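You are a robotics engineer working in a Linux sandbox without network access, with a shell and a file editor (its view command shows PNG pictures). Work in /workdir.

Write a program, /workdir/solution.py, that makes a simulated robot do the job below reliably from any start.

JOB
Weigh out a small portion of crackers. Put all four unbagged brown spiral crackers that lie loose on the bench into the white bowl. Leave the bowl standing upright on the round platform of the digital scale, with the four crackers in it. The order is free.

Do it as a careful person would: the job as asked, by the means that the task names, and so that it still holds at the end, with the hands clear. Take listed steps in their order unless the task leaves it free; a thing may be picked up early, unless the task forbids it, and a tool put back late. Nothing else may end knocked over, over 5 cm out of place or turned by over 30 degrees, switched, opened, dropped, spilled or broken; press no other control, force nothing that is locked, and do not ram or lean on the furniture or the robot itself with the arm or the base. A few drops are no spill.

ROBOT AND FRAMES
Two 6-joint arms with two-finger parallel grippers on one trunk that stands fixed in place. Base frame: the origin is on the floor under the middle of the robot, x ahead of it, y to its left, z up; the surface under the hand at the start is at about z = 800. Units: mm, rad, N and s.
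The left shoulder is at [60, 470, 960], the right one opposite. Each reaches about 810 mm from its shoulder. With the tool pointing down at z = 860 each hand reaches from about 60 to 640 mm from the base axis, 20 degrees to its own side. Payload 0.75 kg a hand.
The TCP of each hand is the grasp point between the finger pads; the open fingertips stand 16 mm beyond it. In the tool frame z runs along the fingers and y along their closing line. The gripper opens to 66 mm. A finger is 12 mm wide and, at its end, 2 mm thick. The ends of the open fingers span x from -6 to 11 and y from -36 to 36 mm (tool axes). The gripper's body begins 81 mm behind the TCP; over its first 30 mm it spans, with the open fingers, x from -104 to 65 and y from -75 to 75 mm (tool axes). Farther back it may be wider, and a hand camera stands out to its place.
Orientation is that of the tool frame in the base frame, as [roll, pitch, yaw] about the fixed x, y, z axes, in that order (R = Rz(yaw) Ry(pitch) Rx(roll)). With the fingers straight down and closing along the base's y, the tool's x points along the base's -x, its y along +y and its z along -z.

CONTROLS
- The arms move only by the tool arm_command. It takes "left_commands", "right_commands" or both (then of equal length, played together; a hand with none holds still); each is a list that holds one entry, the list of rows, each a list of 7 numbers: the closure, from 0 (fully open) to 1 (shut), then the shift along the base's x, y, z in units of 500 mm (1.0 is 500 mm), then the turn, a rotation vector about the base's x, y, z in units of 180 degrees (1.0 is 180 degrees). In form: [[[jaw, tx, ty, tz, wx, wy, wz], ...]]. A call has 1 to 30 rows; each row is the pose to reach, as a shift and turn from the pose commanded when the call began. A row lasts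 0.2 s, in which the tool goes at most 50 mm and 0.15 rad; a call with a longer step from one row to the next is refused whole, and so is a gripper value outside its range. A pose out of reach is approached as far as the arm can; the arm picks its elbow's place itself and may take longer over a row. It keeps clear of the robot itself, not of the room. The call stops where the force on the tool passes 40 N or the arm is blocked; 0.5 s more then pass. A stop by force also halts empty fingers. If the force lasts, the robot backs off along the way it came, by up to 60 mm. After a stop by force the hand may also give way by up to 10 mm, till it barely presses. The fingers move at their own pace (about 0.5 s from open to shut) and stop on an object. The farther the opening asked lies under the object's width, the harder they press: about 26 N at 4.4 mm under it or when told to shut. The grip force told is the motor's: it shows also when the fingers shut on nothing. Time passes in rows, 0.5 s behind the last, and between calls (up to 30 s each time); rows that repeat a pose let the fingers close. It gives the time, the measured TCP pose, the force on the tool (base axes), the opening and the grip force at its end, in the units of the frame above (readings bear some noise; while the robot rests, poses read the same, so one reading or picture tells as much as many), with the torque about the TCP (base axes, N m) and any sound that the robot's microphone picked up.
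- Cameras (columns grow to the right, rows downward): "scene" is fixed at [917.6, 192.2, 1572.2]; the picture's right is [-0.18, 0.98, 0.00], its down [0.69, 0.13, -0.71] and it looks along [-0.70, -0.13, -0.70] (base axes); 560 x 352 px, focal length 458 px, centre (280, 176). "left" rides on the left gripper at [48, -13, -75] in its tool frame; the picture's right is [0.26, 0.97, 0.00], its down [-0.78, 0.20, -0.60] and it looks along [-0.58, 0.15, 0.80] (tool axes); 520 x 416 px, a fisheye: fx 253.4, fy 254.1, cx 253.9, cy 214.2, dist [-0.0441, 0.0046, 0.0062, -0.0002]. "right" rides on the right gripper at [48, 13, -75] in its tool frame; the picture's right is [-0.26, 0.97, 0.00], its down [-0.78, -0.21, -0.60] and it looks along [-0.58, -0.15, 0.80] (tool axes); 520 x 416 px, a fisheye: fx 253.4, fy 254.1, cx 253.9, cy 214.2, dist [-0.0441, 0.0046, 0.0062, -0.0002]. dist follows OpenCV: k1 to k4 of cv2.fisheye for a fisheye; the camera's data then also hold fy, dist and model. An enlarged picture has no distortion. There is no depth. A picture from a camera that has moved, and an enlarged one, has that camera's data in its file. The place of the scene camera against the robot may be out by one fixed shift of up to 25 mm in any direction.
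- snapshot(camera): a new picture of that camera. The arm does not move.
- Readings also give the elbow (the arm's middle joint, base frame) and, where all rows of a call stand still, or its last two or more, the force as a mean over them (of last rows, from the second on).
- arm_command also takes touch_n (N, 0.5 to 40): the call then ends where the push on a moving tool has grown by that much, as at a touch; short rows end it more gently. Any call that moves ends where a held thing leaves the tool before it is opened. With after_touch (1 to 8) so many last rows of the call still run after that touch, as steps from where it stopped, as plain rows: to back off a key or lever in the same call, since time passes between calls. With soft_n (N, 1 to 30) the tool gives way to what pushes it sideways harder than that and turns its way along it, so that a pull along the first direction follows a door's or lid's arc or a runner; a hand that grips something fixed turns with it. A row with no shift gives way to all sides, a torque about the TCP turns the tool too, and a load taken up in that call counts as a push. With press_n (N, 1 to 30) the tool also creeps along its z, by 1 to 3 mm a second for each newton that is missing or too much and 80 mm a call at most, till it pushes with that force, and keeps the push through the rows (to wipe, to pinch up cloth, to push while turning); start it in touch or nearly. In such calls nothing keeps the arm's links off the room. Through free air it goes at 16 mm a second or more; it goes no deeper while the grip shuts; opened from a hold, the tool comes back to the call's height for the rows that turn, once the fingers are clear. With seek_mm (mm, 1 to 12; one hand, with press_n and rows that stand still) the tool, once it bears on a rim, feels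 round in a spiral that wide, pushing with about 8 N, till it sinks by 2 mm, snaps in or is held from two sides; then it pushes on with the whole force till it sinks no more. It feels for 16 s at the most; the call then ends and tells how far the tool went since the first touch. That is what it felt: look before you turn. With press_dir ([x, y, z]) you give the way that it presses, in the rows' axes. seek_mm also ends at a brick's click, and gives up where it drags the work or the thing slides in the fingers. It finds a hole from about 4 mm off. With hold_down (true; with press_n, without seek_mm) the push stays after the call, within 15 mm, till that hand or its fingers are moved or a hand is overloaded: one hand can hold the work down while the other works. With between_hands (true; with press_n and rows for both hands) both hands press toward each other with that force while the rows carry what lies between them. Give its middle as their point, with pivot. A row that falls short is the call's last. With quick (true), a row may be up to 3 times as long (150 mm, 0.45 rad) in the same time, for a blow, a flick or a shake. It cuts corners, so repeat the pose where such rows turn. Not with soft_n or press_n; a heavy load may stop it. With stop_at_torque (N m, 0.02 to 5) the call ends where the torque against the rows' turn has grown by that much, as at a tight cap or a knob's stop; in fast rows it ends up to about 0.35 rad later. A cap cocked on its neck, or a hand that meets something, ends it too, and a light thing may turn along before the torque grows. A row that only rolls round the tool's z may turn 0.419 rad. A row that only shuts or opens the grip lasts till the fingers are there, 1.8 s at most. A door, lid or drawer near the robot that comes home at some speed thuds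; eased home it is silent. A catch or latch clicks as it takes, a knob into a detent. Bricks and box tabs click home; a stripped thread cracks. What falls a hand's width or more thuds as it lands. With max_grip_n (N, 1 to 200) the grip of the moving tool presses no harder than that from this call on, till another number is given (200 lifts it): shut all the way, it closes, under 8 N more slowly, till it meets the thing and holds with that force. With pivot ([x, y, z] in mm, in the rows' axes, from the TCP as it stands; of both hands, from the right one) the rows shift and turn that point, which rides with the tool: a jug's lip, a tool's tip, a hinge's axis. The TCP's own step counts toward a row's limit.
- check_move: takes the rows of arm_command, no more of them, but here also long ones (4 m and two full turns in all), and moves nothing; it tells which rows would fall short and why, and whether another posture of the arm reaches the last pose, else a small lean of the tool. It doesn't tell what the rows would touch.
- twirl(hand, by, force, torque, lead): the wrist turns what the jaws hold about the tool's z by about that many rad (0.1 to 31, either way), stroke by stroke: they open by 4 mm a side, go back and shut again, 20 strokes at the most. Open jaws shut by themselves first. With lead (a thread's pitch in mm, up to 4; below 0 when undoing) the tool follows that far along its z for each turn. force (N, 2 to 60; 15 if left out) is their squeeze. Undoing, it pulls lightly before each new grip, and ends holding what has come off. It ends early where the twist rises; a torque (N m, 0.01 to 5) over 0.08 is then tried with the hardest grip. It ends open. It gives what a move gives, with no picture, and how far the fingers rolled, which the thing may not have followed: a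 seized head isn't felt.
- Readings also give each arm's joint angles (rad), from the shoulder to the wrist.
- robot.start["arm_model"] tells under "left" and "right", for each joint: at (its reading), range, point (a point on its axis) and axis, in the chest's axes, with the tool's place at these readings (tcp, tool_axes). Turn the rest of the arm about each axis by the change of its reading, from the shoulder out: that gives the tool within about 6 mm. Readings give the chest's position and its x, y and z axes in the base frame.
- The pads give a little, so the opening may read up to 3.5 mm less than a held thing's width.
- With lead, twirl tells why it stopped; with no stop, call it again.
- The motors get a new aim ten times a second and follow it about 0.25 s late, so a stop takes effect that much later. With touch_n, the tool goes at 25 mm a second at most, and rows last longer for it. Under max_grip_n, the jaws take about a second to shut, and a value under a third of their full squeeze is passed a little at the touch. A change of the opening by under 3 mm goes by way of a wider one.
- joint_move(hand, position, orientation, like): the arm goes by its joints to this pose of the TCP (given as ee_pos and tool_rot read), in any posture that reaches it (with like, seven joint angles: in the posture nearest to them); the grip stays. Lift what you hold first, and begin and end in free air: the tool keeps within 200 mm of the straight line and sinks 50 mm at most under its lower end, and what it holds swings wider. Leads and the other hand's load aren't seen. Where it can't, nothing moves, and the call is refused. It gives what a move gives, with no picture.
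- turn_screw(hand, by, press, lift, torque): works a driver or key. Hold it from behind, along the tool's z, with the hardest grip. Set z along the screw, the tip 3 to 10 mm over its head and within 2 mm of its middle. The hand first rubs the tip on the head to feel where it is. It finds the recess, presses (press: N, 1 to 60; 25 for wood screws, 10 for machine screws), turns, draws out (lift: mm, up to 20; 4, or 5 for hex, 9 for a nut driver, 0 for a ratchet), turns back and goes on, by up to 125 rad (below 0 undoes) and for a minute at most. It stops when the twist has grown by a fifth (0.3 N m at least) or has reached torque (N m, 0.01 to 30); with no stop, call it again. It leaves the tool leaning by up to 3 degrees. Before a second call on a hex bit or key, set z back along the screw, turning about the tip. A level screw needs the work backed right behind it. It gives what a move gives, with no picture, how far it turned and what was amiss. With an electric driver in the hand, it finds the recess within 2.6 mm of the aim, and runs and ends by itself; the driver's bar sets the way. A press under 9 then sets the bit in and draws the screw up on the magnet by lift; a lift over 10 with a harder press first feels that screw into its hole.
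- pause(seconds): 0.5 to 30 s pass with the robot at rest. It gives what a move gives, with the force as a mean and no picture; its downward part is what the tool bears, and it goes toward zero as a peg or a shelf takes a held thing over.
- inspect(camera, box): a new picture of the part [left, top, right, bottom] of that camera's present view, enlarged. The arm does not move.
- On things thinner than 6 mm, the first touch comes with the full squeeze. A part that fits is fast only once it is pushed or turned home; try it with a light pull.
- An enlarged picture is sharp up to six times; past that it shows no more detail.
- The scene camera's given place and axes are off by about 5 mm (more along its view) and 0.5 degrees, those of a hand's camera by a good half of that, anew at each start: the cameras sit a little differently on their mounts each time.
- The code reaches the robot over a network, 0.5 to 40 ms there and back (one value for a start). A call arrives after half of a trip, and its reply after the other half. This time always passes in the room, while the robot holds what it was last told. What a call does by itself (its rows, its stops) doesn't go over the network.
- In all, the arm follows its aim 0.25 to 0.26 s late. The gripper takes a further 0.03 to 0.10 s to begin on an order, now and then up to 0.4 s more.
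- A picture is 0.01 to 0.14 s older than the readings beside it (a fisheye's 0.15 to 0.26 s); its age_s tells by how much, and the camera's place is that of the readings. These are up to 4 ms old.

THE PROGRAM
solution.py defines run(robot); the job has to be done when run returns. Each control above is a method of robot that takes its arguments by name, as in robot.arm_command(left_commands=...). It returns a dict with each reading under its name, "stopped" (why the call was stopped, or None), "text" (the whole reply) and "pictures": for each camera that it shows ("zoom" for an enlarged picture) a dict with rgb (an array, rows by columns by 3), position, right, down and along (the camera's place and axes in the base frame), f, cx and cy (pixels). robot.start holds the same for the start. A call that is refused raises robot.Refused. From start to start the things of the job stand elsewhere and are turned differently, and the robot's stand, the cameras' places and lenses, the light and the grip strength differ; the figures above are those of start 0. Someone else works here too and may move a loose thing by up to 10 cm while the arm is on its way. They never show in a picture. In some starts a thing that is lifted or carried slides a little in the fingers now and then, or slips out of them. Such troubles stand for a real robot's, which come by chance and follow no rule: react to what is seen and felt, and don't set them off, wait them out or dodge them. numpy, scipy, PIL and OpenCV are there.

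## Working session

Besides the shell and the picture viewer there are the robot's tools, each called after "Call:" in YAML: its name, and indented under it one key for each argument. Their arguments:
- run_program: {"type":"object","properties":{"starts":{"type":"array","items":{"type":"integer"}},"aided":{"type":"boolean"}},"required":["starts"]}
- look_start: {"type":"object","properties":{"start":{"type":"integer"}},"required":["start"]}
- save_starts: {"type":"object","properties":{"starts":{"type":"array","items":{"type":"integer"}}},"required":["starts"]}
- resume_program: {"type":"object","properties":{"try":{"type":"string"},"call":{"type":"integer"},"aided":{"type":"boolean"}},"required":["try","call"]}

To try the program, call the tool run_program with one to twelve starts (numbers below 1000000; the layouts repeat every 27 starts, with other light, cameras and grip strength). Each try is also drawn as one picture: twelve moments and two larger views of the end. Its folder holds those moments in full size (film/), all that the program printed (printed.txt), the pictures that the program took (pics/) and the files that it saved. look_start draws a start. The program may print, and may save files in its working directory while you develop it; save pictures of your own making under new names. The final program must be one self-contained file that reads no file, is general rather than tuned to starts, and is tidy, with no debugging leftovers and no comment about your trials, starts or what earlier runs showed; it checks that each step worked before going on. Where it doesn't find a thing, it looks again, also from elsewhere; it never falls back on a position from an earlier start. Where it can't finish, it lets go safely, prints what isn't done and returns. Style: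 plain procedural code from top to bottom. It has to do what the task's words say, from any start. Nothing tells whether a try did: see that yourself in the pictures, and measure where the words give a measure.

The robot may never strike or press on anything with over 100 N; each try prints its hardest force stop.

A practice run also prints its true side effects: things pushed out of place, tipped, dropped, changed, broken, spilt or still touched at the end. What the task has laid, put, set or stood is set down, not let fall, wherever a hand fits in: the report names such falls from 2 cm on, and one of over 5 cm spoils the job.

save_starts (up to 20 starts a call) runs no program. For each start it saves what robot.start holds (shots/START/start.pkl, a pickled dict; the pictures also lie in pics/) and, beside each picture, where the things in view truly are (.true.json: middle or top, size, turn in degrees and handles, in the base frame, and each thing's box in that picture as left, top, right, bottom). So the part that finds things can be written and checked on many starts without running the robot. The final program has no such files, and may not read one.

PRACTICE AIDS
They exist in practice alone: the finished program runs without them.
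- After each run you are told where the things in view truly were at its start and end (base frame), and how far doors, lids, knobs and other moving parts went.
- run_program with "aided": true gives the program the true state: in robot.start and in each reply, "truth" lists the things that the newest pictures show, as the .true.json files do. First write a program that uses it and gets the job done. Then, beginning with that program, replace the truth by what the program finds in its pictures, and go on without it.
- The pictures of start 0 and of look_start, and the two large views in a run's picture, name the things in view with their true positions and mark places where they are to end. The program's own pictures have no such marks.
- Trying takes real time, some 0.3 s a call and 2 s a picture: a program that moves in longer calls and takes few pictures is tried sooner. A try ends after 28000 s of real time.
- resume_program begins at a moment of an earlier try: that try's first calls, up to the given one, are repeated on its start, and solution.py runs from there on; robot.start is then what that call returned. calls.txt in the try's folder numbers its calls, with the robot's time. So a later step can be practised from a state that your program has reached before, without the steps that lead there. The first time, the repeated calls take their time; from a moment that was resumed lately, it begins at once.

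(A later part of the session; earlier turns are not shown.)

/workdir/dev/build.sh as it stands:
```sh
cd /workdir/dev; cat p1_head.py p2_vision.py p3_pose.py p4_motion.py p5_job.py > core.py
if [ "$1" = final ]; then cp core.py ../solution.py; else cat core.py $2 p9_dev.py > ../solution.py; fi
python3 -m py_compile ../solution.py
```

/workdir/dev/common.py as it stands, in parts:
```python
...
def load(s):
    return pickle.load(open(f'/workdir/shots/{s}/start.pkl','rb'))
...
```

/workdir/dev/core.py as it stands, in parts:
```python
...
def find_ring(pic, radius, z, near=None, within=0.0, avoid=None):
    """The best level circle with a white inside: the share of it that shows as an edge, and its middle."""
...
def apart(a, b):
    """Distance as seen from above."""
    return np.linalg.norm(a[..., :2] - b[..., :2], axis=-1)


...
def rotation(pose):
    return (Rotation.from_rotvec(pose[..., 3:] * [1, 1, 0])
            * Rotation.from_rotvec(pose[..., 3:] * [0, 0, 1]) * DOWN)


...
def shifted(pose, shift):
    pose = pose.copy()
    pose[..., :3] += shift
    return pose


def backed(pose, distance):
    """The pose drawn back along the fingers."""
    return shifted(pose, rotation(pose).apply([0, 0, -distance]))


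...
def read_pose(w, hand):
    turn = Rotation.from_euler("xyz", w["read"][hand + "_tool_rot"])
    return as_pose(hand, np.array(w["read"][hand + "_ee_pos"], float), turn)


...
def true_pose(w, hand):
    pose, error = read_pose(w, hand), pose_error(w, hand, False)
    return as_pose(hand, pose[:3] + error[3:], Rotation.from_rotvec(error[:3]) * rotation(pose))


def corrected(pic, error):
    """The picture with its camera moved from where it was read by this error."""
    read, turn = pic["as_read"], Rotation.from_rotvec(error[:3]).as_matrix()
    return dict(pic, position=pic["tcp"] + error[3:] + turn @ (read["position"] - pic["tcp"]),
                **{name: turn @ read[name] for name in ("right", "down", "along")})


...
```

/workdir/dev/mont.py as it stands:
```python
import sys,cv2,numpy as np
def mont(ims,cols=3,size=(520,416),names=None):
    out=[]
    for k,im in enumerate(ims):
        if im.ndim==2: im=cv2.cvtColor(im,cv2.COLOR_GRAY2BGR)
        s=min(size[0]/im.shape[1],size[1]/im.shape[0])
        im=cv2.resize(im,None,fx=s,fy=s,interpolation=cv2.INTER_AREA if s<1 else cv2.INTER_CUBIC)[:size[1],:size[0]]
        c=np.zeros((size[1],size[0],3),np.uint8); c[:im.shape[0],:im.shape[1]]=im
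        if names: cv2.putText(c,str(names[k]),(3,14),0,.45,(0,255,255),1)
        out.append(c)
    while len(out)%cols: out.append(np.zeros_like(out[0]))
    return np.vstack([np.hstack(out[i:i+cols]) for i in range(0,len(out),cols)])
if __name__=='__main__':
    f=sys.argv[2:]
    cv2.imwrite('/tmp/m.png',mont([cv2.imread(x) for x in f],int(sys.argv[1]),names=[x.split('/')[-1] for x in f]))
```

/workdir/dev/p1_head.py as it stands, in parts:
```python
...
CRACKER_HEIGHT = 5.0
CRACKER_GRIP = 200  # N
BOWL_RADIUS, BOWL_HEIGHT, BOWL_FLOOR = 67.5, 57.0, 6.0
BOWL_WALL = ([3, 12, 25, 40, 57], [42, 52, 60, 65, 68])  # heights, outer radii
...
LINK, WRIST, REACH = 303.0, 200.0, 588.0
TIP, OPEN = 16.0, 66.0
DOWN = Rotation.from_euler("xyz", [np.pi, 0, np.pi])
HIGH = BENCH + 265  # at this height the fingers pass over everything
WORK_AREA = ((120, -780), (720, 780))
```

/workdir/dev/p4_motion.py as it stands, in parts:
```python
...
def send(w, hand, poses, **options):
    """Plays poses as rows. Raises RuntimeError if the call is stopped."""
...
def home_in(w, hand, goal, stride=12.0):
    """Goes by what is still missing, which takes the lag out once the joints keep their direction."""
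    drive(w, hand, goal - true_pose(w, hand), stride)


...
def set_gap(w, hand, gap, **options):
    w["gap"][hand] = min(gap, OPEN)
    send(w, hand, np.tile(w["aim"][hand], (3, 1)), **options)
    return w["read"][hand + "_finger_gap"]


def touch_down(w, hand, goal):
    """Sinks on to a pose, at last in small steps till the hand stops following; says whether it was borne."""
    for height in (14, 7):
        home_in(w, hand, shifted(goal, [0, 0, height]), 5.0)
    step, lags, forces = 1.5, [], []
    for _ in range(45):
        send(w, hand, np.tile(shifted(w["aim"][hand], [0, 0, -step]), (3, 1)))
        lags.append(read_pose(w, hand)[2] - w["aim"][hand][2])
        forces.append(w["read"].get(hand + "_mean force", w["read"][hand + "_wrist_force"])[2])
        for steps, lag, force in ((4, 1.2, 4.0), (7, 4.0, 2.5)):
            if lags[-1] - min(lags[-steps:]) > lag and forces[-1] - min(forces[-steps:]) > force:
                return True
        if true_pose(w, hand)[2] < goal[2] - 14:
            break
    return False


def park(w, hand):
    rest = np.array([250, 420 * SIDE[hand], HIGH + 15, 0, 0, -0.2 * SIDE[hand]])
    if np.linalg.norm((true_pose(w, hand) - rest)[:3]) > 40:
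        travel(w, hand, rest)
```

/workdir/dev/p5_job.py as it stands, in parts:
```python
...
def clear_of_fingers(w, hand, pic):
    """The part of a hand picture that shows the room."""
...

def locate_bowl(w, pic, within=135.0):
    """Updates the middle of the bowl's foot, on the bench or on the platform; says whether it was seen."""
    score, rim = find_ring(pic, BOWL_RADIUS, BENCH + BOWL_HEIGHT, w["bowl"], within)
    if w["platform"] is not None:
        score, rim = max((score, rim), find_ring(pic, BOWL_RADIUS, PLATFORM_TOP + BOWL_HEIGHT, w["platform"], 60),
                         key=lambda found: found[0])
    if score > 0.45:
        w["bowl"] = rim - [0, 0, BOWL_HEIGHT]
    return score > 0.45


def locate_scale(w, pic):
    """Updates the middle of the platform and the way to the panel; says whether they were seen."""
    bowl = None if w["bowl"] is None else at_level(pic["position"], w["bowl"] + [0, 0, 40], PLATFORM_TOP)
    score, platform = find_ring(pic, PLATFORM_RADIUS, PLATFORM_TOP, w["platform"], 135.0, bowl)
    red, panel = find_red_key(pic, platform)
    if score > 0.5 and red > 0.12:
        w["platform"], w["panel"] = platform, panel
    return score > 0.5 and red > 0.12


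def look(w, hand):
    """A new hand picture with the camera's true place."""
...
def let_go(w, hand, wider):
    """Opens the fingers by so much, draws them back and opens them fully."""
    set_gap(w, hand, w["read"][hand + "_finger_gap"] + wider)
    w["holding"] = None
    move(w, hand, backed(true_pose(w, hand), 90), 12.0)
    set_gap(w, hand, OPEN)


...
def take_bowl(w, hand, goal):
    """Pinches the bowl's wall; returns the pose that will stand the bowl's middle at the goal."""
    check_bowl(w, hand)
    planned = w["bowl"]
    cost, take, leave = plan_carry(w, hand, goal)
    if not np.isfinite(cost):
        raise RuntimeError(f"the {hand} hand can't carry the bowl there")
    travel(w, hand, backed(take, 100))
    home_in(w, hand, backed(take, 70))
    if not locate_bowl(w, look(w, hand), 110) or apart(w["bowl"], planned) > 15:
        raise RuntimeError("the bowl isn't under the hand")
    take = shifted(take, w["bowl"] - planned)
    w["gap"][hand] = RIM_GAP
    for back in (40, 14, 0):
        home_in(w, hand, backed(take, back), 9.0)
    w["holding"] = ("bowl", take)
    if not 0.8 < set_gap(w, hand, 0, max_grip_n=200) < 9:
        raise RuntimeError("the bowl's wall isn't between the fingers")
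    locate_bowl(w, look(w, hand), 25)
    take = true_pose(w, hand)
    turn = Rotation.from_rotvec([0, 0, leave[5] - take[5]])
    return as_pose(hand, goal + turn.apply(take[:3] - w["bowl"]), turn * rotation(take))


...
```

```bash
cd /workdir; cat > dev/sb.sh <<'E'
# setbacks with context: sb.sh N runs...
n=$1; shift
for r in "$@"; do echo "=== $r"; grep -B$n -E 'Setback|CRASH|Not done|Done' /workdir/runs/$r/printed.txt | cut -c1-170; done
E
sh dev/sb.sh 0 010_start0 010_start1 010_start2 010_start3;  sh dev/sb.sh 7 010_start0
```

```text
=== 010_start0
Setback: stopped in row 1 (right hand): the force on the tool passed its limit at 40 N (the readings are from after the stop); the commanded pose is now the measured one
--
Done: the bowl stands on the scale with the four crackers in it.
=== 010_start1
Done: the bowl stands on the scale with the four crackers in it.
=== 010_start2
Setback: stopped in row 1 (right hand): the force on the tool passed its limit at 40 N (the readings are from after the stop); the commanded pose is now the measured one
--
Setback: stopped in row 1 (right hand): the force on the tool passed its limit at 40 N (the readings are from after the stop); the commanded pose is now the measured one
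--
Setback: the cracker isn't held across its width
--
Setback: the cracker isn't held across its width
--
Setback: the cracker isn't held across its width
--
Setback: the cracker isn't held across its width
--
Setback: the cracker isn't held across its width
--
Done: the bowl stands on the scale with the four crackers in it.
=== 010_start3
Done: the bowl stands on the scale with the four crackers in it.
=== 010_start0
    .26 r true [ 285.8 -142.8  829.3] [-0.2  0.2 -1.7] lag [-1.4 -1.9  8.2] [ 0.6 -0.7  0.3] F [0.  1.7 6.2] gap 66.0 0.0
    .27 r true [ 287.4 -142.8  823.1] [ 0.2  0.1 -1.9] lag [-1.2 -1.3  8.3] [ 0.8 -0.7  0.4] F [1.1 1.6 6.6] gap 66.0 0.0
    .28 r true [ 287.7 -142.9  821.9] [ 0.2  0.1 -1.9] lag [-0.9 -1.4  8.6] [ 0.8 -0.7  0.4] F [0.5 2.3 6.3] gap 66.0 0.0
    .29 r true [ 287.4 -143.   820.5] [ 0.3 -0.  -1.9] lag [-1.2 -1.5  8.8] [ 0.9 -0.8  0.4] F [1.8 3.2 6.1] gap 66.0 0.1
    .30 r true [ 287.5 -143.1  818.5] [ 0.2  0.  -2. ] lag [-1.  -1.6  8.3] [ 0.8 -0.7  0.3] F [0.4 1.2 6.3] gap 66.0 0.0
    .31 r true [ 287.6 -143.2  818. ] [ 0.2  0.  -2. ] lag [-0.9 -1.7  9.3] [ 0.8 -0.7  0.3] F [ 0.1  1.2 10.7] gap 66.0 0.1
    .32 r true [ 287.6 -143.2  818.1] [ 0.2 -0.  -2. ] lag [-0.9 -1.7 10.8] [ 0.8 -0.8  0.3] F [ 2.   2.6 16.7] gap 66.0 0.0
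Setback: stopped in row 1 (right hand): the force on the tool passed its limit at 40 N (the readings are from after the stop); the commanded pose is now the measured one
--
      ring 67.5 0.56 [498.8 168.7 857. ]
      ring 67.5 0.83 [479.8 167.6 893. ]
      ring 67.5 0.56 [499.2 169.1 857. ]
      ring 67.5 0.83 [479.8 167.6 893. ]
   things bowl [479.8 167.6 836. ] plat [479.3 165.2 836. ] loose []
   brown 3404
    .227 l true [ 250.2  420.9 1084.1] [ -0.1   1.7 -11.6] lag [ 2.3 -0.7  2.9] [-0.5  0.6  0.2] F [ 8.8 -4.1  4.3] gap 66.0 0.2
Done: the bowl stands on the scale with the four crackers in it.
```

```bash
cd /workdir; sh dev/sb.sh 5 010_start2 | head -52; python3 - <<'E'
import pickle
for r in ('010_start0','010_start2'):
    L=pickle.load(open(f'/workdir/runs/{r}/log.pkl','rb'))
    for i,(k,a,R) in enumerate(L):
        if R.get('stopped'):
            print(i,{k:v for k,v in a.items() if 'comm' not in k},[R['right_'+x] for x in ('ee_pos','wrist_force','finger_gap','finger_force')])
E
```

```text
=== 010_start2
    .27 r true [ 310.  -177.   821.6] [  0.1  -0.  136.1] lag [-1.  -1.6  6.5] [-0.5  1.1  0.3] F [0.7 1.5 5.8] gap 65.9 0.1
    .28 r true [ 310.  -176.7  820. ] [  0.3   0.  136.1] lag [-0.9 -1.3  6.4] [-0.4  1.1  0.3] F [1.3 1.8 6.3] gap 65.9 0.0
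    .29 r true [ 309.8 -176.7  818.6] [  0.1   0.1 136. ] lag [-1.1 -1.3  6.5] [-0.5  1.2  0.2] F [0.7 1.3 5.7] gap 65.9 0.0
    .30 r true [ 309.9 -176.5  817.1] [  0.2   0.1 136. ] lag [-0.9 -1.2  6.5] [-0.5  1.2  0.3] F [0.5 1.8 5.9] gap 65.9 0.1
    .31 r true [ 310.  -176.6  816.8] [  0.3   0.1 136.2] lag [-0.8 -1.3  7.7] [-0.4  1.1  0.4] F [ 3.2  3.5 12.1] gap 65.9 0.0
Setback: stopped in row 1 (right hand): the force on the tool passed its limit at 40 N (the readings are from after the stop); the commanded pose is now the measured one
--
    .47 r true [ 307.6 -175.6  823.1] [ -0.2   0.1 -24.2] lag [1.1 0.6 5.7] [-0.9  0.3  0.3] F [2.2 2.7 6.1] gap 65.9 0.1
    .48 r true [ 307.5 -175.8  821.5] [ -0.2   0.1 -24.3] lag [1.1 0.4 5.6] [-0.9  0.3  0.2] F [0.5 1.5 5.9] gap 65.9 0.2
    .49 r true [ 307.9 -175.7  819.5] [ -0.2  -0.  -24.3] lag [1.4 0.5 5.1] [-0.9  0.2  0.2] F [1.4 1.9 5.8] gap 65.9 0.1
    .50 r true [ 307.4 -176.   818.6] [ -0.2   0.  -24.3] lag [1.  0.1 5.7] [-0.9  0.2  0.2] F [1.8 2.6 5.9] gap 65.9 0.0
    .51 r true [ 307.7 -176.3  818.2] [ -0.2   0.  -24.3] lag [ 1.3 -0.2  6.7] [-0.9  0.2  0.2] F [ 0.5 -1.2 10.2] gap 65.9 0.1
Setback: stopped in row 1 (right hand): the force on the tool passed its limit at 40 N (the readings are from after the stop); the commanded pose is now the measured one
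--
    .130 r true [ 461.8 -290.   827. ] [-13.2  23.   30.1] lag [-1.8 -0.5 -7.7] [ 0.5  1.9 -0.3] F [16.4  6.8 -2. ] gap 65.9 0.0
    .131 r true [ 462.3 -289.6  826.7] [-13.1  22.8  30.1] lag [-1.3 -0.2 -6.6] [ 0.5  1.8 -0.3] F [11.7  4.8 -1.2] gap 65.9 0.1
    .132 r true [ 462.6 -289.5  826.2] [-13.1  22.6  30.1] lag [-1.  -0.1 -5.6] [ 0.6  1.6 -0.3] F [13.2  5.5 -0.6] gap 65.9 0.0
    .133 r true [ 462.6 -289.5  826.2] [-13.1  22.6  30.1] lag [-1.  -0.1 -4.1] [ 0.6  1.6 -0.3] F [ 8.5  3.5 -0.2] gap 65.9 0.1
    .134 r true [ 462.8 -289.4  825.8] [-13.1  22.5  30.1] lag [-0.8  0.  -4.5] [ 0.6  1.5 -0.3] F [6.9 2.6 0.1] gap 0.0 25.4
Setback: the cracker isn't held across its width
--
    .148 r true [ 457.5 -291.7  826.1] [-11.6   7.   58.7] lag [2.  1.6 6.3] [ 0.4  1.1 -0.2] F [3.2 1.9 9. ] gap 65.8 0.0
    .149 r true [ 458.1 -291.4  825.8] [-11.5   6.9  58.4] lag [2.5 1.8 7.5] [ 0.5  0.9 -0.5] F [ 2.9  2.6 10.8] gap 65.4 0.0
    .150 r true [ 458.3 -291.5  825.7] [-11.4   6.7  58.2] lag [2.7 1.7 8.8] [ 0.5  0.7 -0.7] F [ 8.7  5.  14.1] gap 65.4 0.1
    .151 r true [ 458.6 -291.5  825.5] [-11.4   6.6  58.1] lag [ 3.   1.7 10.1] [ 0.5  0.6 -0.8] F [ 6.3  4.  16. ] gap 65.4 0.1
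    .152 r true [ 458.7 -291.3  823.4] [-11.3   6.6  58.5] lag [3.1 1.8 8. ] [ 0.6  0.6 -0.4] F [ 1.9  1.1 11.1] gap 0.0 25.8
Setback: the cracker isn't held across its width
--
    .168 r true [ 464.  -291.6  826.5] [-12.  -13.9 138.6] lag [-0.2  1.1  6.5] [-0.7  1.3 -0.4] F [-11.1  -4.8   8.2] gap 65.6 0.1
    .169 r true [ 465.  -291.3  826.4] [-11.9 -14.2 138.7] lag [0.9 1.4 7.8] [-0.5  1.  -0.3] F [-9.4 -3.7 10.6] gap 65.4 0.0
    .170 r true [ 465.6 -291.1  826.2] [-11.9 -14.2 138.7] lag [1.5 1.5 9.1] [-0.5  1.  -0.3] F [-10.   -4.5  11.8] gap 65.4 0.1
    .171 r true [ 466.3 -290.9  826.1] [-11.8 -14.5 138.7] lag [ 2.2  1.6 10.5] [-0.5  0.8 -0.3] F [-6.8 -2.9 12.3] gap 65.4 0.1
    .172 r true [ 466.3 -290.8  821.6] [-11.9 -14.3 138.8] lag [2.2 1.7 6. ] [-0.6  0.9 -0.2] F [-0.7 -0.1  8.5] gap 0.0 26.0
Setback: the cracker isn't held across its width
--
    .192 r true [ 459.9 -292.7  822.1] [-19.9 -11.1 120.3] lag [-1.2  0.6  3.7] [-0.4  1.6 -0.3] F [-7.2 -3.6  4.3] gap 65.9 0.0
    .193 r true [ 460.3 -292.1  821.4] [-19.7 -11.3 120.5] lag [-0.7  1.2  4.5] [-0.2  1.4 -0.1] F [-3.2 -1.4  5.1] gap 65.9 0.0
    .194 r true [ 460.2 -292.5  820.5] [-19.7 -11.2 120.5] lag [-0.9  0.8  5.1] [-0.3  1.5 -0.1] F [-6.2 -2.5  5.9] gap 65.8 0.1
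    .195 r true [ 460.4 -292.5  820.4] [-19.7 -11.2 120.4] lag [-0.7  0.8  6.5] [-0.2  1.5 -0.2] F [-7.1 -2.8  8.7] gap 65.4 0.1
    .196 r true [ 463.5 -291.6  822.8] [-19.7 -11.8 120.5] lag [2.5 1.4 8.6] [-0.3  0.9 -0. ] F [-8.7 -4.5  9.6] gap 0.0 24.5
Setback: the cracker isn't held across its width
--
    .212 r true [ 460.7 -294.   826.1] [-18.    2.9  79.4] lag [2.5 2.2 9.2] [ 0.2  0.9 -0.7] F [ 5.4  4.2 13.8] gap 65.3 0.0
    .213 r true [ 460.9 -293.9  825.9] [-18.    2.8  79.4] lag [ 2.7  2.2 10.5] [ 0.2  0.8 -0.7] F [ 3.8  3.3 15.4] gap 65.3 0.1
    .214 r true [ 461.  -293.8  825.8] [-17.9   2.7  79.3] lag [ 2.8  2.3 11.9] [ 0.3  0.7 -0.8] F [ 1.4  2.1 16.1] gap 65.3 0.0
    .215 r true [ 461.3 -293.8  825.7] [-17.9   2.7  79.3] lag [ 3.1  2.3 13.3] [ 0.3  0.6 -0.7] F [-0.8  1.3 16.5] gap 65.3 0.1
    .216 r true [ 462.1 -294.6  822.4] [-17.8   2.5  79.9] lag [ 3.8  1.4 10. ] [ 0.4  0.5 -0.2] F [ 1.5  1.5 11.1] gap 0.0 22.4
Setback: the cracker isn't held across its width
--
      ring 67.5 0.52 [497.8 164.3 857. ]
      ring 67.5 0.78 [480.4 166.8 893. ]
33 {'max_grip_n': 200} [[288.8, -147.3, 818.4], [-0.3, 0.2, -0.7], 46.2, 0.2]
32 {'max_grip_n': 200} [[303.6, -185.0, 817.7], [-0.4, -0.8, -1.2], 46.6, 0.0]
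52 {'max_grip_n': 200} [[302.8, -185.3, 817.4], [2.3, 4.4, -0.1], 0.0, 24.1]
```

```bash
cd /workdir/runs; grep -E 'TRUTH|^\[' 010_start0/printed.txt | cut -c1-200 | tail -32; echo; grep -nE 'take_bowl' 010_start3/printed.txt; awk '/take_bowl/{f=1} f' 010_start3/printed.txt | grep -v 'ring 67.5 0.[345]' | cut -c1-200 | head -50;  grep -B8 take_bowl 010_start3/printed.txt | cut -c1-200; tail -12 010_start3/printed.txt | cut -c1-200
```

```text
[97 t=133.7] check_bowl right
      TRUTH [('spiral', [335, 8, 812], 0)]
[99 t=137.8] pick_cracker right [ 330.6 -284.6  802.5]
[107 t=152.2] touch_down right [ 330.6 -285.   816.4   -0.    -0.1   -0. ]
[117 t=164.8] lay_in_bowl right 0.08
      TRUTH [('spiral', [338, 6, 890], 3)]
[125 t=175.8] let_go right 10
[128 t=180.8] check_bowl right
      TRUTH [('spiral', [335, 7, 816], 0)]
[134 t=194.7] take_bowl left [479.3 165.2 836. ]
[134 t=194.7] check_bowl left
      TRUTH [('spiral', [320, 5, 810], 12), ('weighi', [324, 0, 829], 1), ('spiral', [315, -10, 807], 1), ('spiral', [321, 7, 815], 12)]
[144 t=207.3] set_down left [446.  219.6 888.3  -0.2  -0.1   0.5] 908.34
[147 t=213.8] touch_down left [446.  219.6 888.3  -0.2  -0.1   0.5]
[157 t=225.9] let_go left 22
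[160 t=230.9] check_bowl left
      TRUTH [('spiral', [477, 151, 842], 0), ('weighi', [470, 157, 864], 0), ('spiral', [471, 119, 856], 48), ('spiral', [480, 156, 847], 3)]
[162 t=232.5] pick_cracker left [403.1 404.7 802.5]
[169 t=244.0] touch_down left [403.  408.  816.    0.    0.   -0.4]
[180 t=257.7] lay_in_bowl left -0.0
      TRUTH [('spiral', [481, 153, 926], 2)]
[188 t=268.5] let_go left 10
[191 t=273.5] check_bowl left
      TRUTH [('spiral', [480, 155, 847], 0), ('spiral', [476, 154, 853], 0)]
[195 t=277.6] take_bowl left [479.3 165.2 836. ]
[195 t=277.6] check_bowl left
      TRUTH [('spiral', [472, 156, 842], 0), ('weighi', [467, 159, 864], 0), ('spiral', [465, 122, 855], 43), ('spiral', [477, 158, 847], 0), ('spiral', [474, 157, 853], 0)]
[205 t=288.9] set_down left [444.7 220.9 886.9  -0.2  -0.1   0.5] 906.85
[209 t=293.1] touch_down left [444.7 220.9 886.9  -0.2  -0.1   0.5]
[221 t=307.1] let_go left 22
[224 t=312.1] check_bowl left
      TRUTH [('spiral', [487, 160, 842], 0), ('weighi', [482, 163, 864], 0), ('spiral', [480, 127, 855], 43), ('spiral', [492, 163, 847], 0), ('spiral', [489, 161, 853], 0)]

203:[110 t=149.4] take_bowl right [477.9  12.9 836. ]
[110 t=149.4] take_bowl right [477.9  12.9 836. ]
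[110 t=149.4] check_bowl right
    .111 r true [ 329.9 -145.6  986. ] [-0.3  1.4 49.9] lag [  2.2   0.3 -12.1] [-0.5  1.1  0.2] F [12.8 15.5  1.6] gap 65.9 0.1
  [112] look right err [1.5 2.8 0. ] [-2.2  0.4  0.4] links 70 0
      ring 67.5 0.88 [ 329.6 -149.2  857. ]
      ring 67.5 0.88 [ 329.1 -148.   857. ]
      ring 58.5 0.65 [470.4  11.2 836. ]
   things bowl [ 329.1 -148.   800. ] plat [470.4  11.2 836. ] loose [385.6 257.9 802.5] []
   brown 2204
   carry right [ 310.  -210.6  850.7] [ 11.   -3.3 -17. ] [457.7 -49.5 886.7] [ 10.9  -3.5 -18. ] 1.1
    .113 r true [ 303.7 -230.   945.3] [ 10.3  -3.5 -17.7] lag [-1.6 -0.9 -5.6] [-1.   0.5  0.2] F [11.5 10.7  0.4] gap 65.9 0.2
    .114 r true [ 307.5 -225.2  929.6] [ 11.9  -4.9 -17.8] lag [-0.6 -1.8  4.8] [ 0.1 -0.9 -0.4] F [2.  0.4 8.3] gap 65.9 0.1
  [115] look right err [ 1.7  2.  -0.9] [-1.6  0.   2.5] links 216 0
      ring 67.5 0.82 [ 329.7 -149.6  857. ]
    .116 r true [ 308.6 -221.1  889.7] [ 10.7  -3.  -17.2] lag [-0.8 -2.6  4.6] [-0.  -0.5 -0.4] F [-0.7 -1.   7.3] gap 30.0 0.2
    .117 r true [ 311.3 -214.3  864.8] [ 10.8  -3.7 -16.9] lag [ 0.2 -1.4  5.4] [-0.  -0.7 -0.1] F [2.9 0.5 8. ] gap 30.0 0.0
    .118 r true [ 310.6 -212.9  850.7] [ 11.2  -3.4 -17.2] lag [-0.2 -1.8  5.4] [ 0.3 -0.7 -0.2] F [3.1 2.3 7.5] gap 30.0 0.0
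    .119 r true [ 310.6 -212.8  850.4] [ 11.3  -3.5 -17.5] lag [-0.2 -1.7  5.1] [ 0.4 -0.8 -0.4] F [1.7 0.4 9. ] gap 1.9 32.9
      TRUTH [('spiral', [330, -153, 807], 1), ('weighi', [327, -153, 829], 1), ('spiral', [329, -152, 811], 1), ('spiral', [330, -148, 817], 1)]
  [120] look right err [ 1.4  1.9 -1.6] [-0.1 -1.2  2.2] links 216 0
[120 t=163.6] set_down right [450.7 -51.8 886.4   0.2  -0.1  -0.3] 906.41
    .121 r true [ 304.9 -216.   890.4] [  9.9  -1.4 -16.9] lag [ -4.8  -6.  -11.3] [-1.3  1.  -0.3] F [  2.   -0.2 -11. ] gap 1.6 33.0
    .122 r true [ 310.4 -211.7  905.5] [ 11.3  -3.4 -17.2] lag [ -4.9  -4.8 -12.1] [-1.3  1.2 -0.2] F [  0.5  -0.2 -11.3] gap 1.6 33.0
    .123 r true [454.  -53.6 913.1] [ 12.3  -3.8 -16.7] lag [-2.  -4.  -2.8] [-0.6  0.  -0. ] F [-18.9 -20.1  -4.4] gap 1.6 33.0
[123 t=170.0] touch_down right [450.7 -51.8 886.4   0.2  -0.1  -0.3]
    .124 r true [452.3 -50.6 904.1] [ 11.7  -3.8 -17.8] lag [-0.4 -2.8  1. ] [-0.2 -0.2  0.2] F [1.8 0.3 6.4] gap 1.6 33.3
    .125 r true [450.6 -51.8 893. ] [ 11.4  -3.9 -18.4] lag [-0.6 -2.7  0.5] [-0.1 -0.5 -0.1] F [4.7 4.4 6. ] gap 1.6 32.8
    .126 r true [450.9 -51.7 891.9] [ 11.4  -4.  -18.3] lag [-0.3 -2.6  1. ] [-0.  -0.6  0. ] F [3.7 2.8 6. ] gap 1.6 32.7
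    .127 r true [451.1 -51.5 890.4] [ 11.4  -4.  -18.3] lag [-0.1 -2.3  1. ] [-0.  -0.6  0. ] F [3.8 2.6 6.1] gap 1.6 33.0
    .128 r true [450.3 -52.  887.9] [ 11.3  -3.9 -18.3] lag [-0.9 -2.8 -0. ] [-0.2 -0.4 -0. ] F [4.2 3.1 5.8] gap 1.6 32.7
    .129 r true [450.4 -51.9 886.8] [ 11.3  -4.  -18.3] lag [-0.8 -2.7  0.4] [-0.1 -0.6  0. ] F [4.1 3.5 5.8] gap 1.6 33.3
    .130 r true [450.4 -51.6 886.2] [ 11.3  -4.  -18.4] lag [-0.9 -2.4  1.2] [-0.1 -0.6  0. ] F [4.2 3.  5.8] gap 1.6 33.2
    .131 r true [450.9 -51.3 885.6] [ 11.4  -4.2 -18.5] lag [-0.4 -2.1  2.2] [-0.  -0.7 -0.1] F [3.7 2.6 6.8] gap 1.6 33.1
    .132 r true [450.7 -51.3 884.4] [ 11.5  -4.2 -18.5] lag [-0.6 -2.1  2.4] [ 0.1 -0.8 -0.1] F [5.5 4.9 7.5] gap 1.9 32.8
    .133 r true [450.9 -51.  884. ] [ 11.6  -4.3 -18.5] lag [-0.4 -1.8  3.6] [ 0.2 -0.8 -0.1] F [5.2 4.1 8.2] gap 1.9 33.3
    .134 r true [451.1 -50.3 883.3] [ 11.8  -4.4 -18.5] lag [-0.3 -1.1  4.3] [ 0.3 -1.  -0.1] F [ 8.3  7.9 10.9] gap 1.9 33.2
[134 t=182.9] let_go right 22
    .135 r true [450.5 -50.9 880.3] [ 11.6  -4.1 -18.5] lag [-0.9 -1.6  1.3] [ 0.1 -0.7 -0.1] F [2.4 1.8 5.5] gap 23.8 0.0
    .136 r true [439.5 -69.7 940.8] [  9.3  -2.3 -17.9] lag [ -3.7  -1.6 -27.4] [-2.4  1.8  0.1] F [ 1.2  3.3 -8. ] gap 23.8 0.0
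    .137 r true [440.  -69.9 942.8] [  9.5  -2.5 -18. ] lag [ -3.2  -1.8 -25.4] [-2.2  1.6 -0. ] F [ 7.8  8.8 -3.9] gap 65.9 0.0
[137 t=188.0] check_bowl right
    .138 r true [ 433.3  -34.6 1003.2] [11.4 -9.8 49.8] lag [  0.4  -1.3 -18.2] [-1.1  1.5 -0.2] F [ -7.3 -11.2  -9.3] gap 65.9 0.1
      TRUTH [('spiral', [471, 8, 842], 0), ('weighi', [468, 8, 864], 0), ('spiral', [470, 9, 847], 0), ('spiral', [471, 13, 852], 0)]
  [139] look right err [0.8 2.7 0.7] [-1.1 -2.1  0. ] links 119 0
      ring 67.5 0.63 [466.7   4.2 893. ]
      ring 67.5 0.63 [466.7   4.2 893. ]
   things bowl [466.7   4.2 836. ] plat [470.4  11.2 836. ] loose [385.6 257.9 802.5] []
   brown 2244
   option [385.6 257.9 802.5] [466.7   4.2 836. ] 4.1 left
   option [385.6 257.9 802.5] [466.7   4.2 836. ] 4.1 left
   things bowl [ 330.3 -148.9  800. ] plat [471.5  10.2 836. ] loose [385.6 257.9 802.5] []
   brown 2212
   option [385.6 257.9 802.5] [ 330.3 -148.9  800. ] 10.0 left
   option [385.6 257.9 802.5] [471.5  10.2 836. ] 4.1 left
    .109 r true [437.9 -32.6 987.6] [ 12.6 -10.3  49.8] lag [-4.2 -3.  -5.3] [-0.2  1.1  0.4] F [-16.6 -19.   -6.1] gap 65.9 0.0
  [110] look right err [1.1 2.7 0.7] [-0.1 -3.  -1.9] links 100 0
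      ring 58.5 0.80 [477.9  12.9 836. ]
   things bowl [ 330.3 -148.9  800. ] plat [477.9  12.9 836. ] loose [385.6 257.9 802.5] []
[110 t=149.4] take_bowl right [477.9  12.9 836. ]
      TRUTH [('spiral', [470, 9, 847], 3), ('spiral', [472, 11, 854], 15), ('spiral', [475, -7, 854], 27)]
  [169] look left err [2.  1.1 0.2] [ 1.1  6.6 -0. ] links 52 0
      ring 67.5 0.53 [494.4 -10.8 857. ]
      ring 67.5 0.82 [464.7  11.7 893. ]
      ring 67.5 0.54 [494.1 -10.8 857. ]
      ring 67.5 0.82 [464.7  11.7 893. ]
   things bowl [464.7  11.7 836. ] plat [470.4  11.2 836. ] loose []
   brown 2520
    .170 l true [ 245.4  413.4 1088.8] [ -3.6   1.  -11.5] lag [1.5 1.4 7.8] [-1.3  0.4 -0.1] F [ 8.4 -2.9  5.6] gap 65.9 0.0
Done: the bowl stands on the scale with the four crackers in it.
cpu 24
                                                                                                                                                                                                        
```

```bash
cd /workdir/runs; for r in 010_start0 010_start1 010_start2 010_start3; do grep -B5 'set_down' $r/printed.txt | cut -c1-200; done; cat > /workdir/dev/pic.py <<'E'
import sys,pickle,cv2
sys.path.insert(0,'/workdir/dev')
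from mont import mont
# pic.py COLS run:call ...
ims=[];names=[];cache={}
for a in sys.argv[2:]:
    if ':' in a: r,a=a.split(':')
    if r not in cache: cache[r]=pickle.load(open(f'/workdir/runs/{r}/log.pkl','rb'))
    P=cache[r][int(a)][2]['pictures']; ims.append(list(P.values())[0]['rgb'][...,::-1].copy()); names.append(f'{r}:{a}')
cv2.imwrite('/tmp/m.png',mont(ims,int(sys.argv[1]),names=names))
E
grep -E 'look right' 010_start2/printed.txt | awk '{print $1}' | tr '\n' ' '
```

```text
    .142 l true [312.4  65.8 852. ] [-10.9  -3.6  18.7] lag [-1.7  2.5  2.2] [ 0.2 -0.2  0. ] F [-2.2  5.3  3.8] gap 29.9 0.0
    .143 l true [313.   64.  852.3] [-11.3  -3.9  18.9] lag [-1.1  0.7  2.5] [-0.2 -0.5  0.1] F [0.4 1.2 5.1] gap 3.3 26.3
      TRUTH [('spiral', [320, 5, 810], 12), ('weighi', [324, 0, 829], 1), ('spiral', [315, -10, 807], 1), ('spiral', [321, 7, 815], 12)]
  [144] look left err [ 1.1 -1.8 -1.4] [ 1.7  0.5 -1.1] links 161 0
      ring 67.5 0.34 [325.5  -0.8 857. ]
[144 t=207.3] set_down left [446.  219.6 888.3  -0.2  -0.1   0.5] 908.34
--
    .203 l true [434.1 216.2 887.3] [-9.9 -5.8 29.9] lag [-1.3  0.3  5.9] [-0.3 -0.6  0.1] F [ 3.2 -1.2  6.5] gap 29.7 0.0
    .204 l true [434.1 216.2 886.9] [-9.9 -5.8 30.1] lag [-1.3  0.2  5.5] [-0.3 -0.6  0.3] F [-3.2  2.5  5.1] gap 2.2 26.1
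      TRUTH [('spiral', [472, 156, 842], 0), ('weighi', [467, 159, 864], 0), ('spiral', [465, 122, 855], 43), ('spiral', [477, 158, 847], 0), ('spiral', [474, 157, 853], 0)]
  [205] look left err [ 1.7 -0.8 -1.4] [-0.1  3.9 -0.3] links 139 0
      ring 67.5 0.37 [465.8 163.6 893. ]
[205 t=288.9] set_down left [444.7 220.9 886.9  -0.2  -0.1   0.5] 906.85
    .121 l true [405.5  68.9 859.8] [-9.6 -4.9 27.3] lag [-3.2  3.6  1.3] [ 0.4 -0.4  0.2] F [-11.7  13.6   0.5] gap 30.0 0.0
    .122 l true [408.8  65.3 849.6] [-9.8 -5.  27.4] lag [-4.4  3.5  0.2] [ 0.7 -0.1 -0.1] F [-13.4  14.1   2.6] gap 30.0 0.0
    .123 l true [410.8  63.9 850.5] [-10.2  -5.5  27.8] lag [-2.4  2.2  1.1] [ 0.3 -0.5  0.3] F [-6.5  7.3  4.2] gap 1.9 32.8
      TRUTH [('spiral', [440, 9, 812], 0), ('weighi', [443, 10, 829], 0), ('spiral', [440, 11, 807], 0), ('spiral', [451, 14, 816], 7)]
  [124] look left err [ 1.7 -1.7 -1.1] [-1.2  0.9  2.4] links 108 0
[124 t=169.1] set_down left [490.4 218.1 886.5  -0.2  -0.1   0.6] 906.47
    .264 l true [302.   66.4 849.3] [-10.7  -3.4  17.9] lag [-0.2  3.4  1.3] [ 0.1 -0.2  0.5] F [-2.   5.3  4.2] gap 30.1 0.0
    .265 l true [303.2  65.  849.7] [-11.2  -3.6  18.1] lag [0.9 1.9 1.7] [-0.4 -0.5  0.8] F [0.5 1.2 6.2] gap 2.1 32.9
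      TRUTH [('spiral', [310, 6, 807], 2), ('weighi', [312, 4, 829], 2), ('spiral', [306, 1, 817], 6), ('spiral', [312, 7, 812], 2)]
  [266] look left err [-1.3  0.6  3.8] [ 2.3  4.7 -2.6] links 119 0
      ring 67.5 0.35 [318.3   5.7 857. ]
[266 t=403.4] set_down left [450.2 224.6 885.7  -0.2  -0.1   0.6] 905.7
    .118 r true [ 310.6 -212.9  850.7] [ 11.2  -3.4 -17.2] lag [-0.2 -1.8  5.4] [ 0.3 -0.7 -0.2] F [3.1 2.3 7.5] gap 30.0 0.0
    .119 r true [ 310.6 -212.8  850.4] [ 11.3  -3.5 -17.5] lag [-0.2 -1.7  5.1] [ 0.4 -0.8 -0.4] F [1.7 0.4 9. ] gap 1.9 32.9
      TRUTH [('spiral', [330, -153, 807], 1), ('weighi', [327, -153, 829], 1), ('spiral', [329, -152, 811], 1), ('spiral', [330, -148, 817], 1)]
  [120] look right err [ 1.4  1.9 -1.6] [-0.1 -1.2  2.2] links 216 0
      ring 67.5 0.34 [ 325.5 -158.   857. ]
[120 t=163.6] set_down right [450.7 -51.8 886.4   0.2  -0.1  -0.3] 906.41
[11] [13] [15] [17] [19] [22] [24] [37] [39] [43] [45] [57] [59] [62] [64] [82] [90] [92] [95] [97] [111] [119] [121] [124] [126] [139] [141] [144] [146] [157] [159] [163] [165] [179] [181] [186] [188] [202] [204] [207] [209] [221] [223] [229] [231] [244] [252] 
```

```bash
cd /workdir; python3 dev/pic.py 3 010_start2:24 39 45 59 124 231
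```

```text
(no output)
```

View /tmp/m.png

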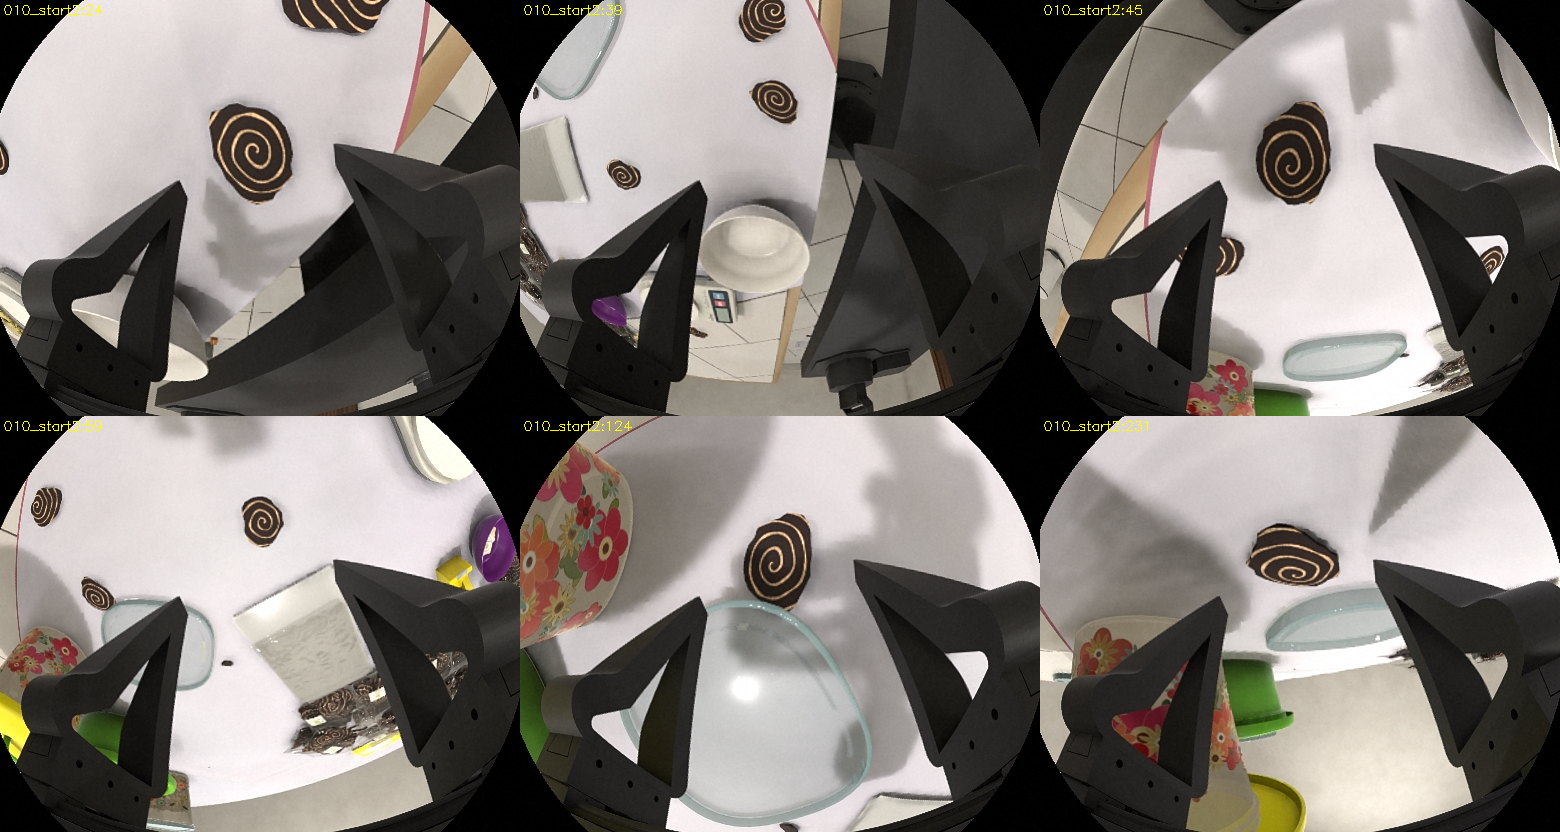

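```bash
cd /workdir/dev; grep -E '^ +\.12[3-9] ' ../runs/010_start2/printed.txt | cut -c1-150; cat > t_held.py <<'E'
import pickle,re,sys,numpy as np,core as C
np.set_printoptions(suppress=True,precision=1)
for r in sys.argv[1:]:
    L=pickle.load(open(f'/workdir/runs/{r}/log.pkl','rb')); txt=open(f'/workdir/runs/{r}/printed.txt').read()
    looks={int(m[1]):(m[2],np.r_[np.radians(np.array(m[3].split(),float)),np.array(m[4].split(),float)]) for m in re.finditer(r'\[(\d+)\] look (\w+) err \[(.*?)\] \[(.*?)\]',txt)}
    prev=None
    for n,(hand,err) in looks.items():
        read=next(L[i][2] for i in range(n,-1,-1) if L[i][0]!='snapshot'); w={'read':read}
        pic=L[n][2]['pictures'][hand]; pic=C.corrected(dict(pic,as_read=pic,tcp=C.read_pose(w,hand)[:3],clear=C.clear_of_fingers(w,hand,pic)),err)
        T=[np.array(t['centre']) for t in L[n][2].get('truth',[]) if t['name']=='weighing bowl']
        if 0.8<read[hand+'_finger_gap']<9 and T and prev:
            z=857 if prev[1][2]<840 else 893
            b=C.find_ring(prev[0],67.5,z,prev[1],30)[1]-prev[1]
            out=[]
            for dz in (0,2,4,6):
                s,p=C.find_ring(pic,67.5,z+dz,prev[1]+b,25); u=C.rotation(C.read_pose(w,hand)).apply([1,0,0])[:2]; e=(p-b-T[0])[:2]
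                out.append(f'{s:.2f} lat {e@u:5.1f} rad {e@[u[1],-u[0]]:5.1f}')
            print(r,n,'bias',b[:2],'moved',round((T[0]-prev[1])[:2]@u,1),' | '.join(out))
        if T: prev=(pic,T[0])
E
python3 t_held.py 010_start0 010_start1 010_start2 010_start3
```

```text
    .123 r true [ 481.9 -279.3  852.3] [-14.6  25.5  30.1] lag [ -2.1   1.3 -12.5] [-0.2  2.3 -0.5] F [23.1  9.8 -1.4] gap 65.9 0.1
    .125 r true [ 472.5 -285.7  837.1] [-14.1  24.2  30.3] lag [ -2.5   0.5 -14.8] [-0.6  2.6 -0.5] F [23.8 10.3 -4. ] gap 65.9 0.1
    .127 r true [ 462.2 -290.5  832.4] [-12.9  24.   30.1] lag [ -2.1  -0.1 -13.5] [ 0.1  2.8 -0.5] F [22.7  8.9 -4.4] gap 65.9 0.1
    .128 r true [ 461.4 -290.5  827.7] [-13.3  23.2  30.1] lag [-2.1 -1.  -9.9] [ 0.4  2.2 -0.3] F [18.9  7.9 -3.2] gap 65.9 0.1
    .129 r true [ 461.4 -290.4  827.3] [-13.3  23.2  30.1] lag [-2.1 -0.9 -8.9] [ 0.4  2.2 -0.3] F [18.1  7.6 -2.9] gap 65.9 0.0
010_start0 144 bias [-1.4  0.3] moved 11.7 0.34 lat  -2.2 rad  -1.3 | 0.38 lat  -1.8 rad   2.9 | 0.39 lat   0.1 rad   3.7 | 0.37 lat   2.1 rad   4.6
010_start0 205 bias [-3.3  2.6] moved 1.5 0.38 lat  -4.0 rad   1.5 | 0.39 lat  -2.2 rad   2.8 | 0.34 lat  -2.5 rad   7.2 | 0.31 lat  -0.3 rad  10.9
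010_start1 124 bias [-3.5 -3.4] moved 1.7 0.29 lat  -2.8 rad  -2.1 | 0.33 lat  -1.3 rad   3.2 | 0.35 lat   2.1 rad   5.1 | 0.30 lat   3.0 rad   8.1
010_start2 266 bias [4.5 0.6] moved 6.8 0.36 lat  -0.4 rad  -0.6 | 0.39 lat   0.6 rad   3.7 | 0.37 lat   2.8 rad   4.6 | 0.31 lat   6.0 rad   7.4
010_start3 120 bias [ 0.3 -1.6] moved 1.5 0.34 lat   0.3 rad  -3.7 | 0.30 lat   1.3 rad  -7.9 | 0.28 lat   4.5 rad -11.1 | 0.26 lat   7.9 rad -14.4
```

```bash
cd /workdir/dev; python3 - <<'E'
s=open('p4_motion.py').read()
a=s.index('def touch_down'); b=s.index('def park')
s=s[:a]+'''def touch_down(w, hand, goal):
    """Sinks on to a pose till the hand stops following, then takes the load off; says whether it was borne."""
    for height in (14, 7):
        home_in(w, hand, shifted(goal, [0, 0, height]), 5.0)
    lags, frictions = [read_pose(w, hand)[2] - w["aim"][hand][2]], []
    while true_pose(w, hand)[2] > goal[2] - 14 and len(lags) < 45:
        send(w, hand, np.tile(shifted(w["aim"][hand], [0, 0, -1.5]), (3, 1)))
        lags.append(read_pose(w, hand)[2] - w["aim"][hand][2])
        force = w["read"].get(hand + "_mean force", w["read"][hand + "_wrist_force"])[2]
        friction = max(np.median(frictions), 5.5) if frictions else 8.5
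        if lags[-1] - min(lags[-4:]) > 1.2 and force > friction + 3.5:
            send(w, hand, np.tile(shifted(w["aim"][hand], [0, 0, lags[-1] - min(lags[-6:])]), (3, 1)))
            return True
        if lags[-1] - lags[-2] < 0.4:
            frictions.append(force)
    return False


'''+s[b:]
open('p4_motion.py','w').write(s)
s=open('p5_job.py').read()
s=s.replace('''def locate_bowl(w, pic, within=135.0):''','''def locate_bowl(w, pic, within=135.0):''')
s=s.replace('''    if not 0.8 < set_gap(w, hand, 0, max_grip_n=200) < 9:
        raise RuntimeError("the bowl's wall isn't between the fingers")
    locate_bowl(w, look(w, hand), 25)
''','''    set_gap(w, hand, 0, max_grip_n=LIGHT_GRIP)
    if not 0.8 < set_gap(w, hand, 0, max_grip_n=FULL_GRIP) < 9:
        raise RuntimeError("the bowl's wall isn't between the fingers")
    score, rim = find_ring(look(w, hand), BOWL_RADIUS, w["bowl"][2] + BOWL_HEIGHT, w["bowl"], 18)
    if score > 0.22:
        w["bowl"] = rim - [0, 0, BOWL_HEIGHT]
''')
s=s.replace("CRACKER_GRIP","LIGHT_GRIP")
s=s.replace('''    if score > 0.5 and red > 0.12:
        w["platform"], w["panel"] = platform, panel
    return score > 0.5 and red > 0.12
''','''    distance = np.linalg.norm(platform - pic["position"])
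    if score > 0.5 and red > 0.12 and (w["platform"] is None or apart(platform, w["platform"]) > 25
                                       or distance < 1.15 * w["scale_seen_from"]):
        w.update(platform=platform, panel=panel, scale_seen_from=distance)
''').replace('''"""Updates the middle of the platform and the way to the panel; says whether they were seen."""''','''"""Updates the platform's middle and the way to the panel, if it has moved or this view is as close as any."""''')
s=s.replace("backed(true_pose(w, hand), 90), 12.0","backed(true_pose(w, hand), 100), 12.0")
open('p5_job.py','w').write(s)
s=open('p1_head.py').read()
s=s.replace("CRACKER_GRIP = 200  # N\n","").replace("TIP, OPEN = 16.0, 66.0\n","TIP, OPEN = 16.0, 66.0\nLIGHT_GRIP, FULL_GRIP = 7, 200  # N; with the light grip the fingers also shut slowly\n")
open('p1_head.py','w').write(s)
E
sh build.sh
cat > rep.py <<'E'
import sys,re,pickle,numpy as np,glob
np.set_printoptions(suppress=True,precision=1)
runs=sorted(sum([glob.glob(f'/workdir/runs/{a}*') for a in sys.argv[1:]],[]),key=lambda r:(r.split('_')[0],int(r.split('start')[-1])))
for r in runs:
    L=pickle.load(open(r+'/log.pkl','rb')); txt=open(r+'/printed.txt').read()
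    g=[]
    for i,(k,a,R) in enumerate(L):
        if 'max_grip_n' in a:
            h='left' if 'left_commands' in a else 'right'
            g.append(f"{i}{h[0]}:{R[h+'_finger_gap']}/{R[h+'_finger_force']:.0f}")
    print(r.split('/')[-1],len(L),' '.join(g))
    last=''
    for l in txt.split('\n'):
        m=re.match(r' *[.\[](\d+)',l)
        if m: last=m[1]
        if re.match('Setback|CRASH|Not done|Done|Trace|\w+Error',l) or 'heard' in l: print('    ',last,l.strip()[:110] if 'heard' not in l else l[l.index('heard'):])
E
```

```text
(no output)
```

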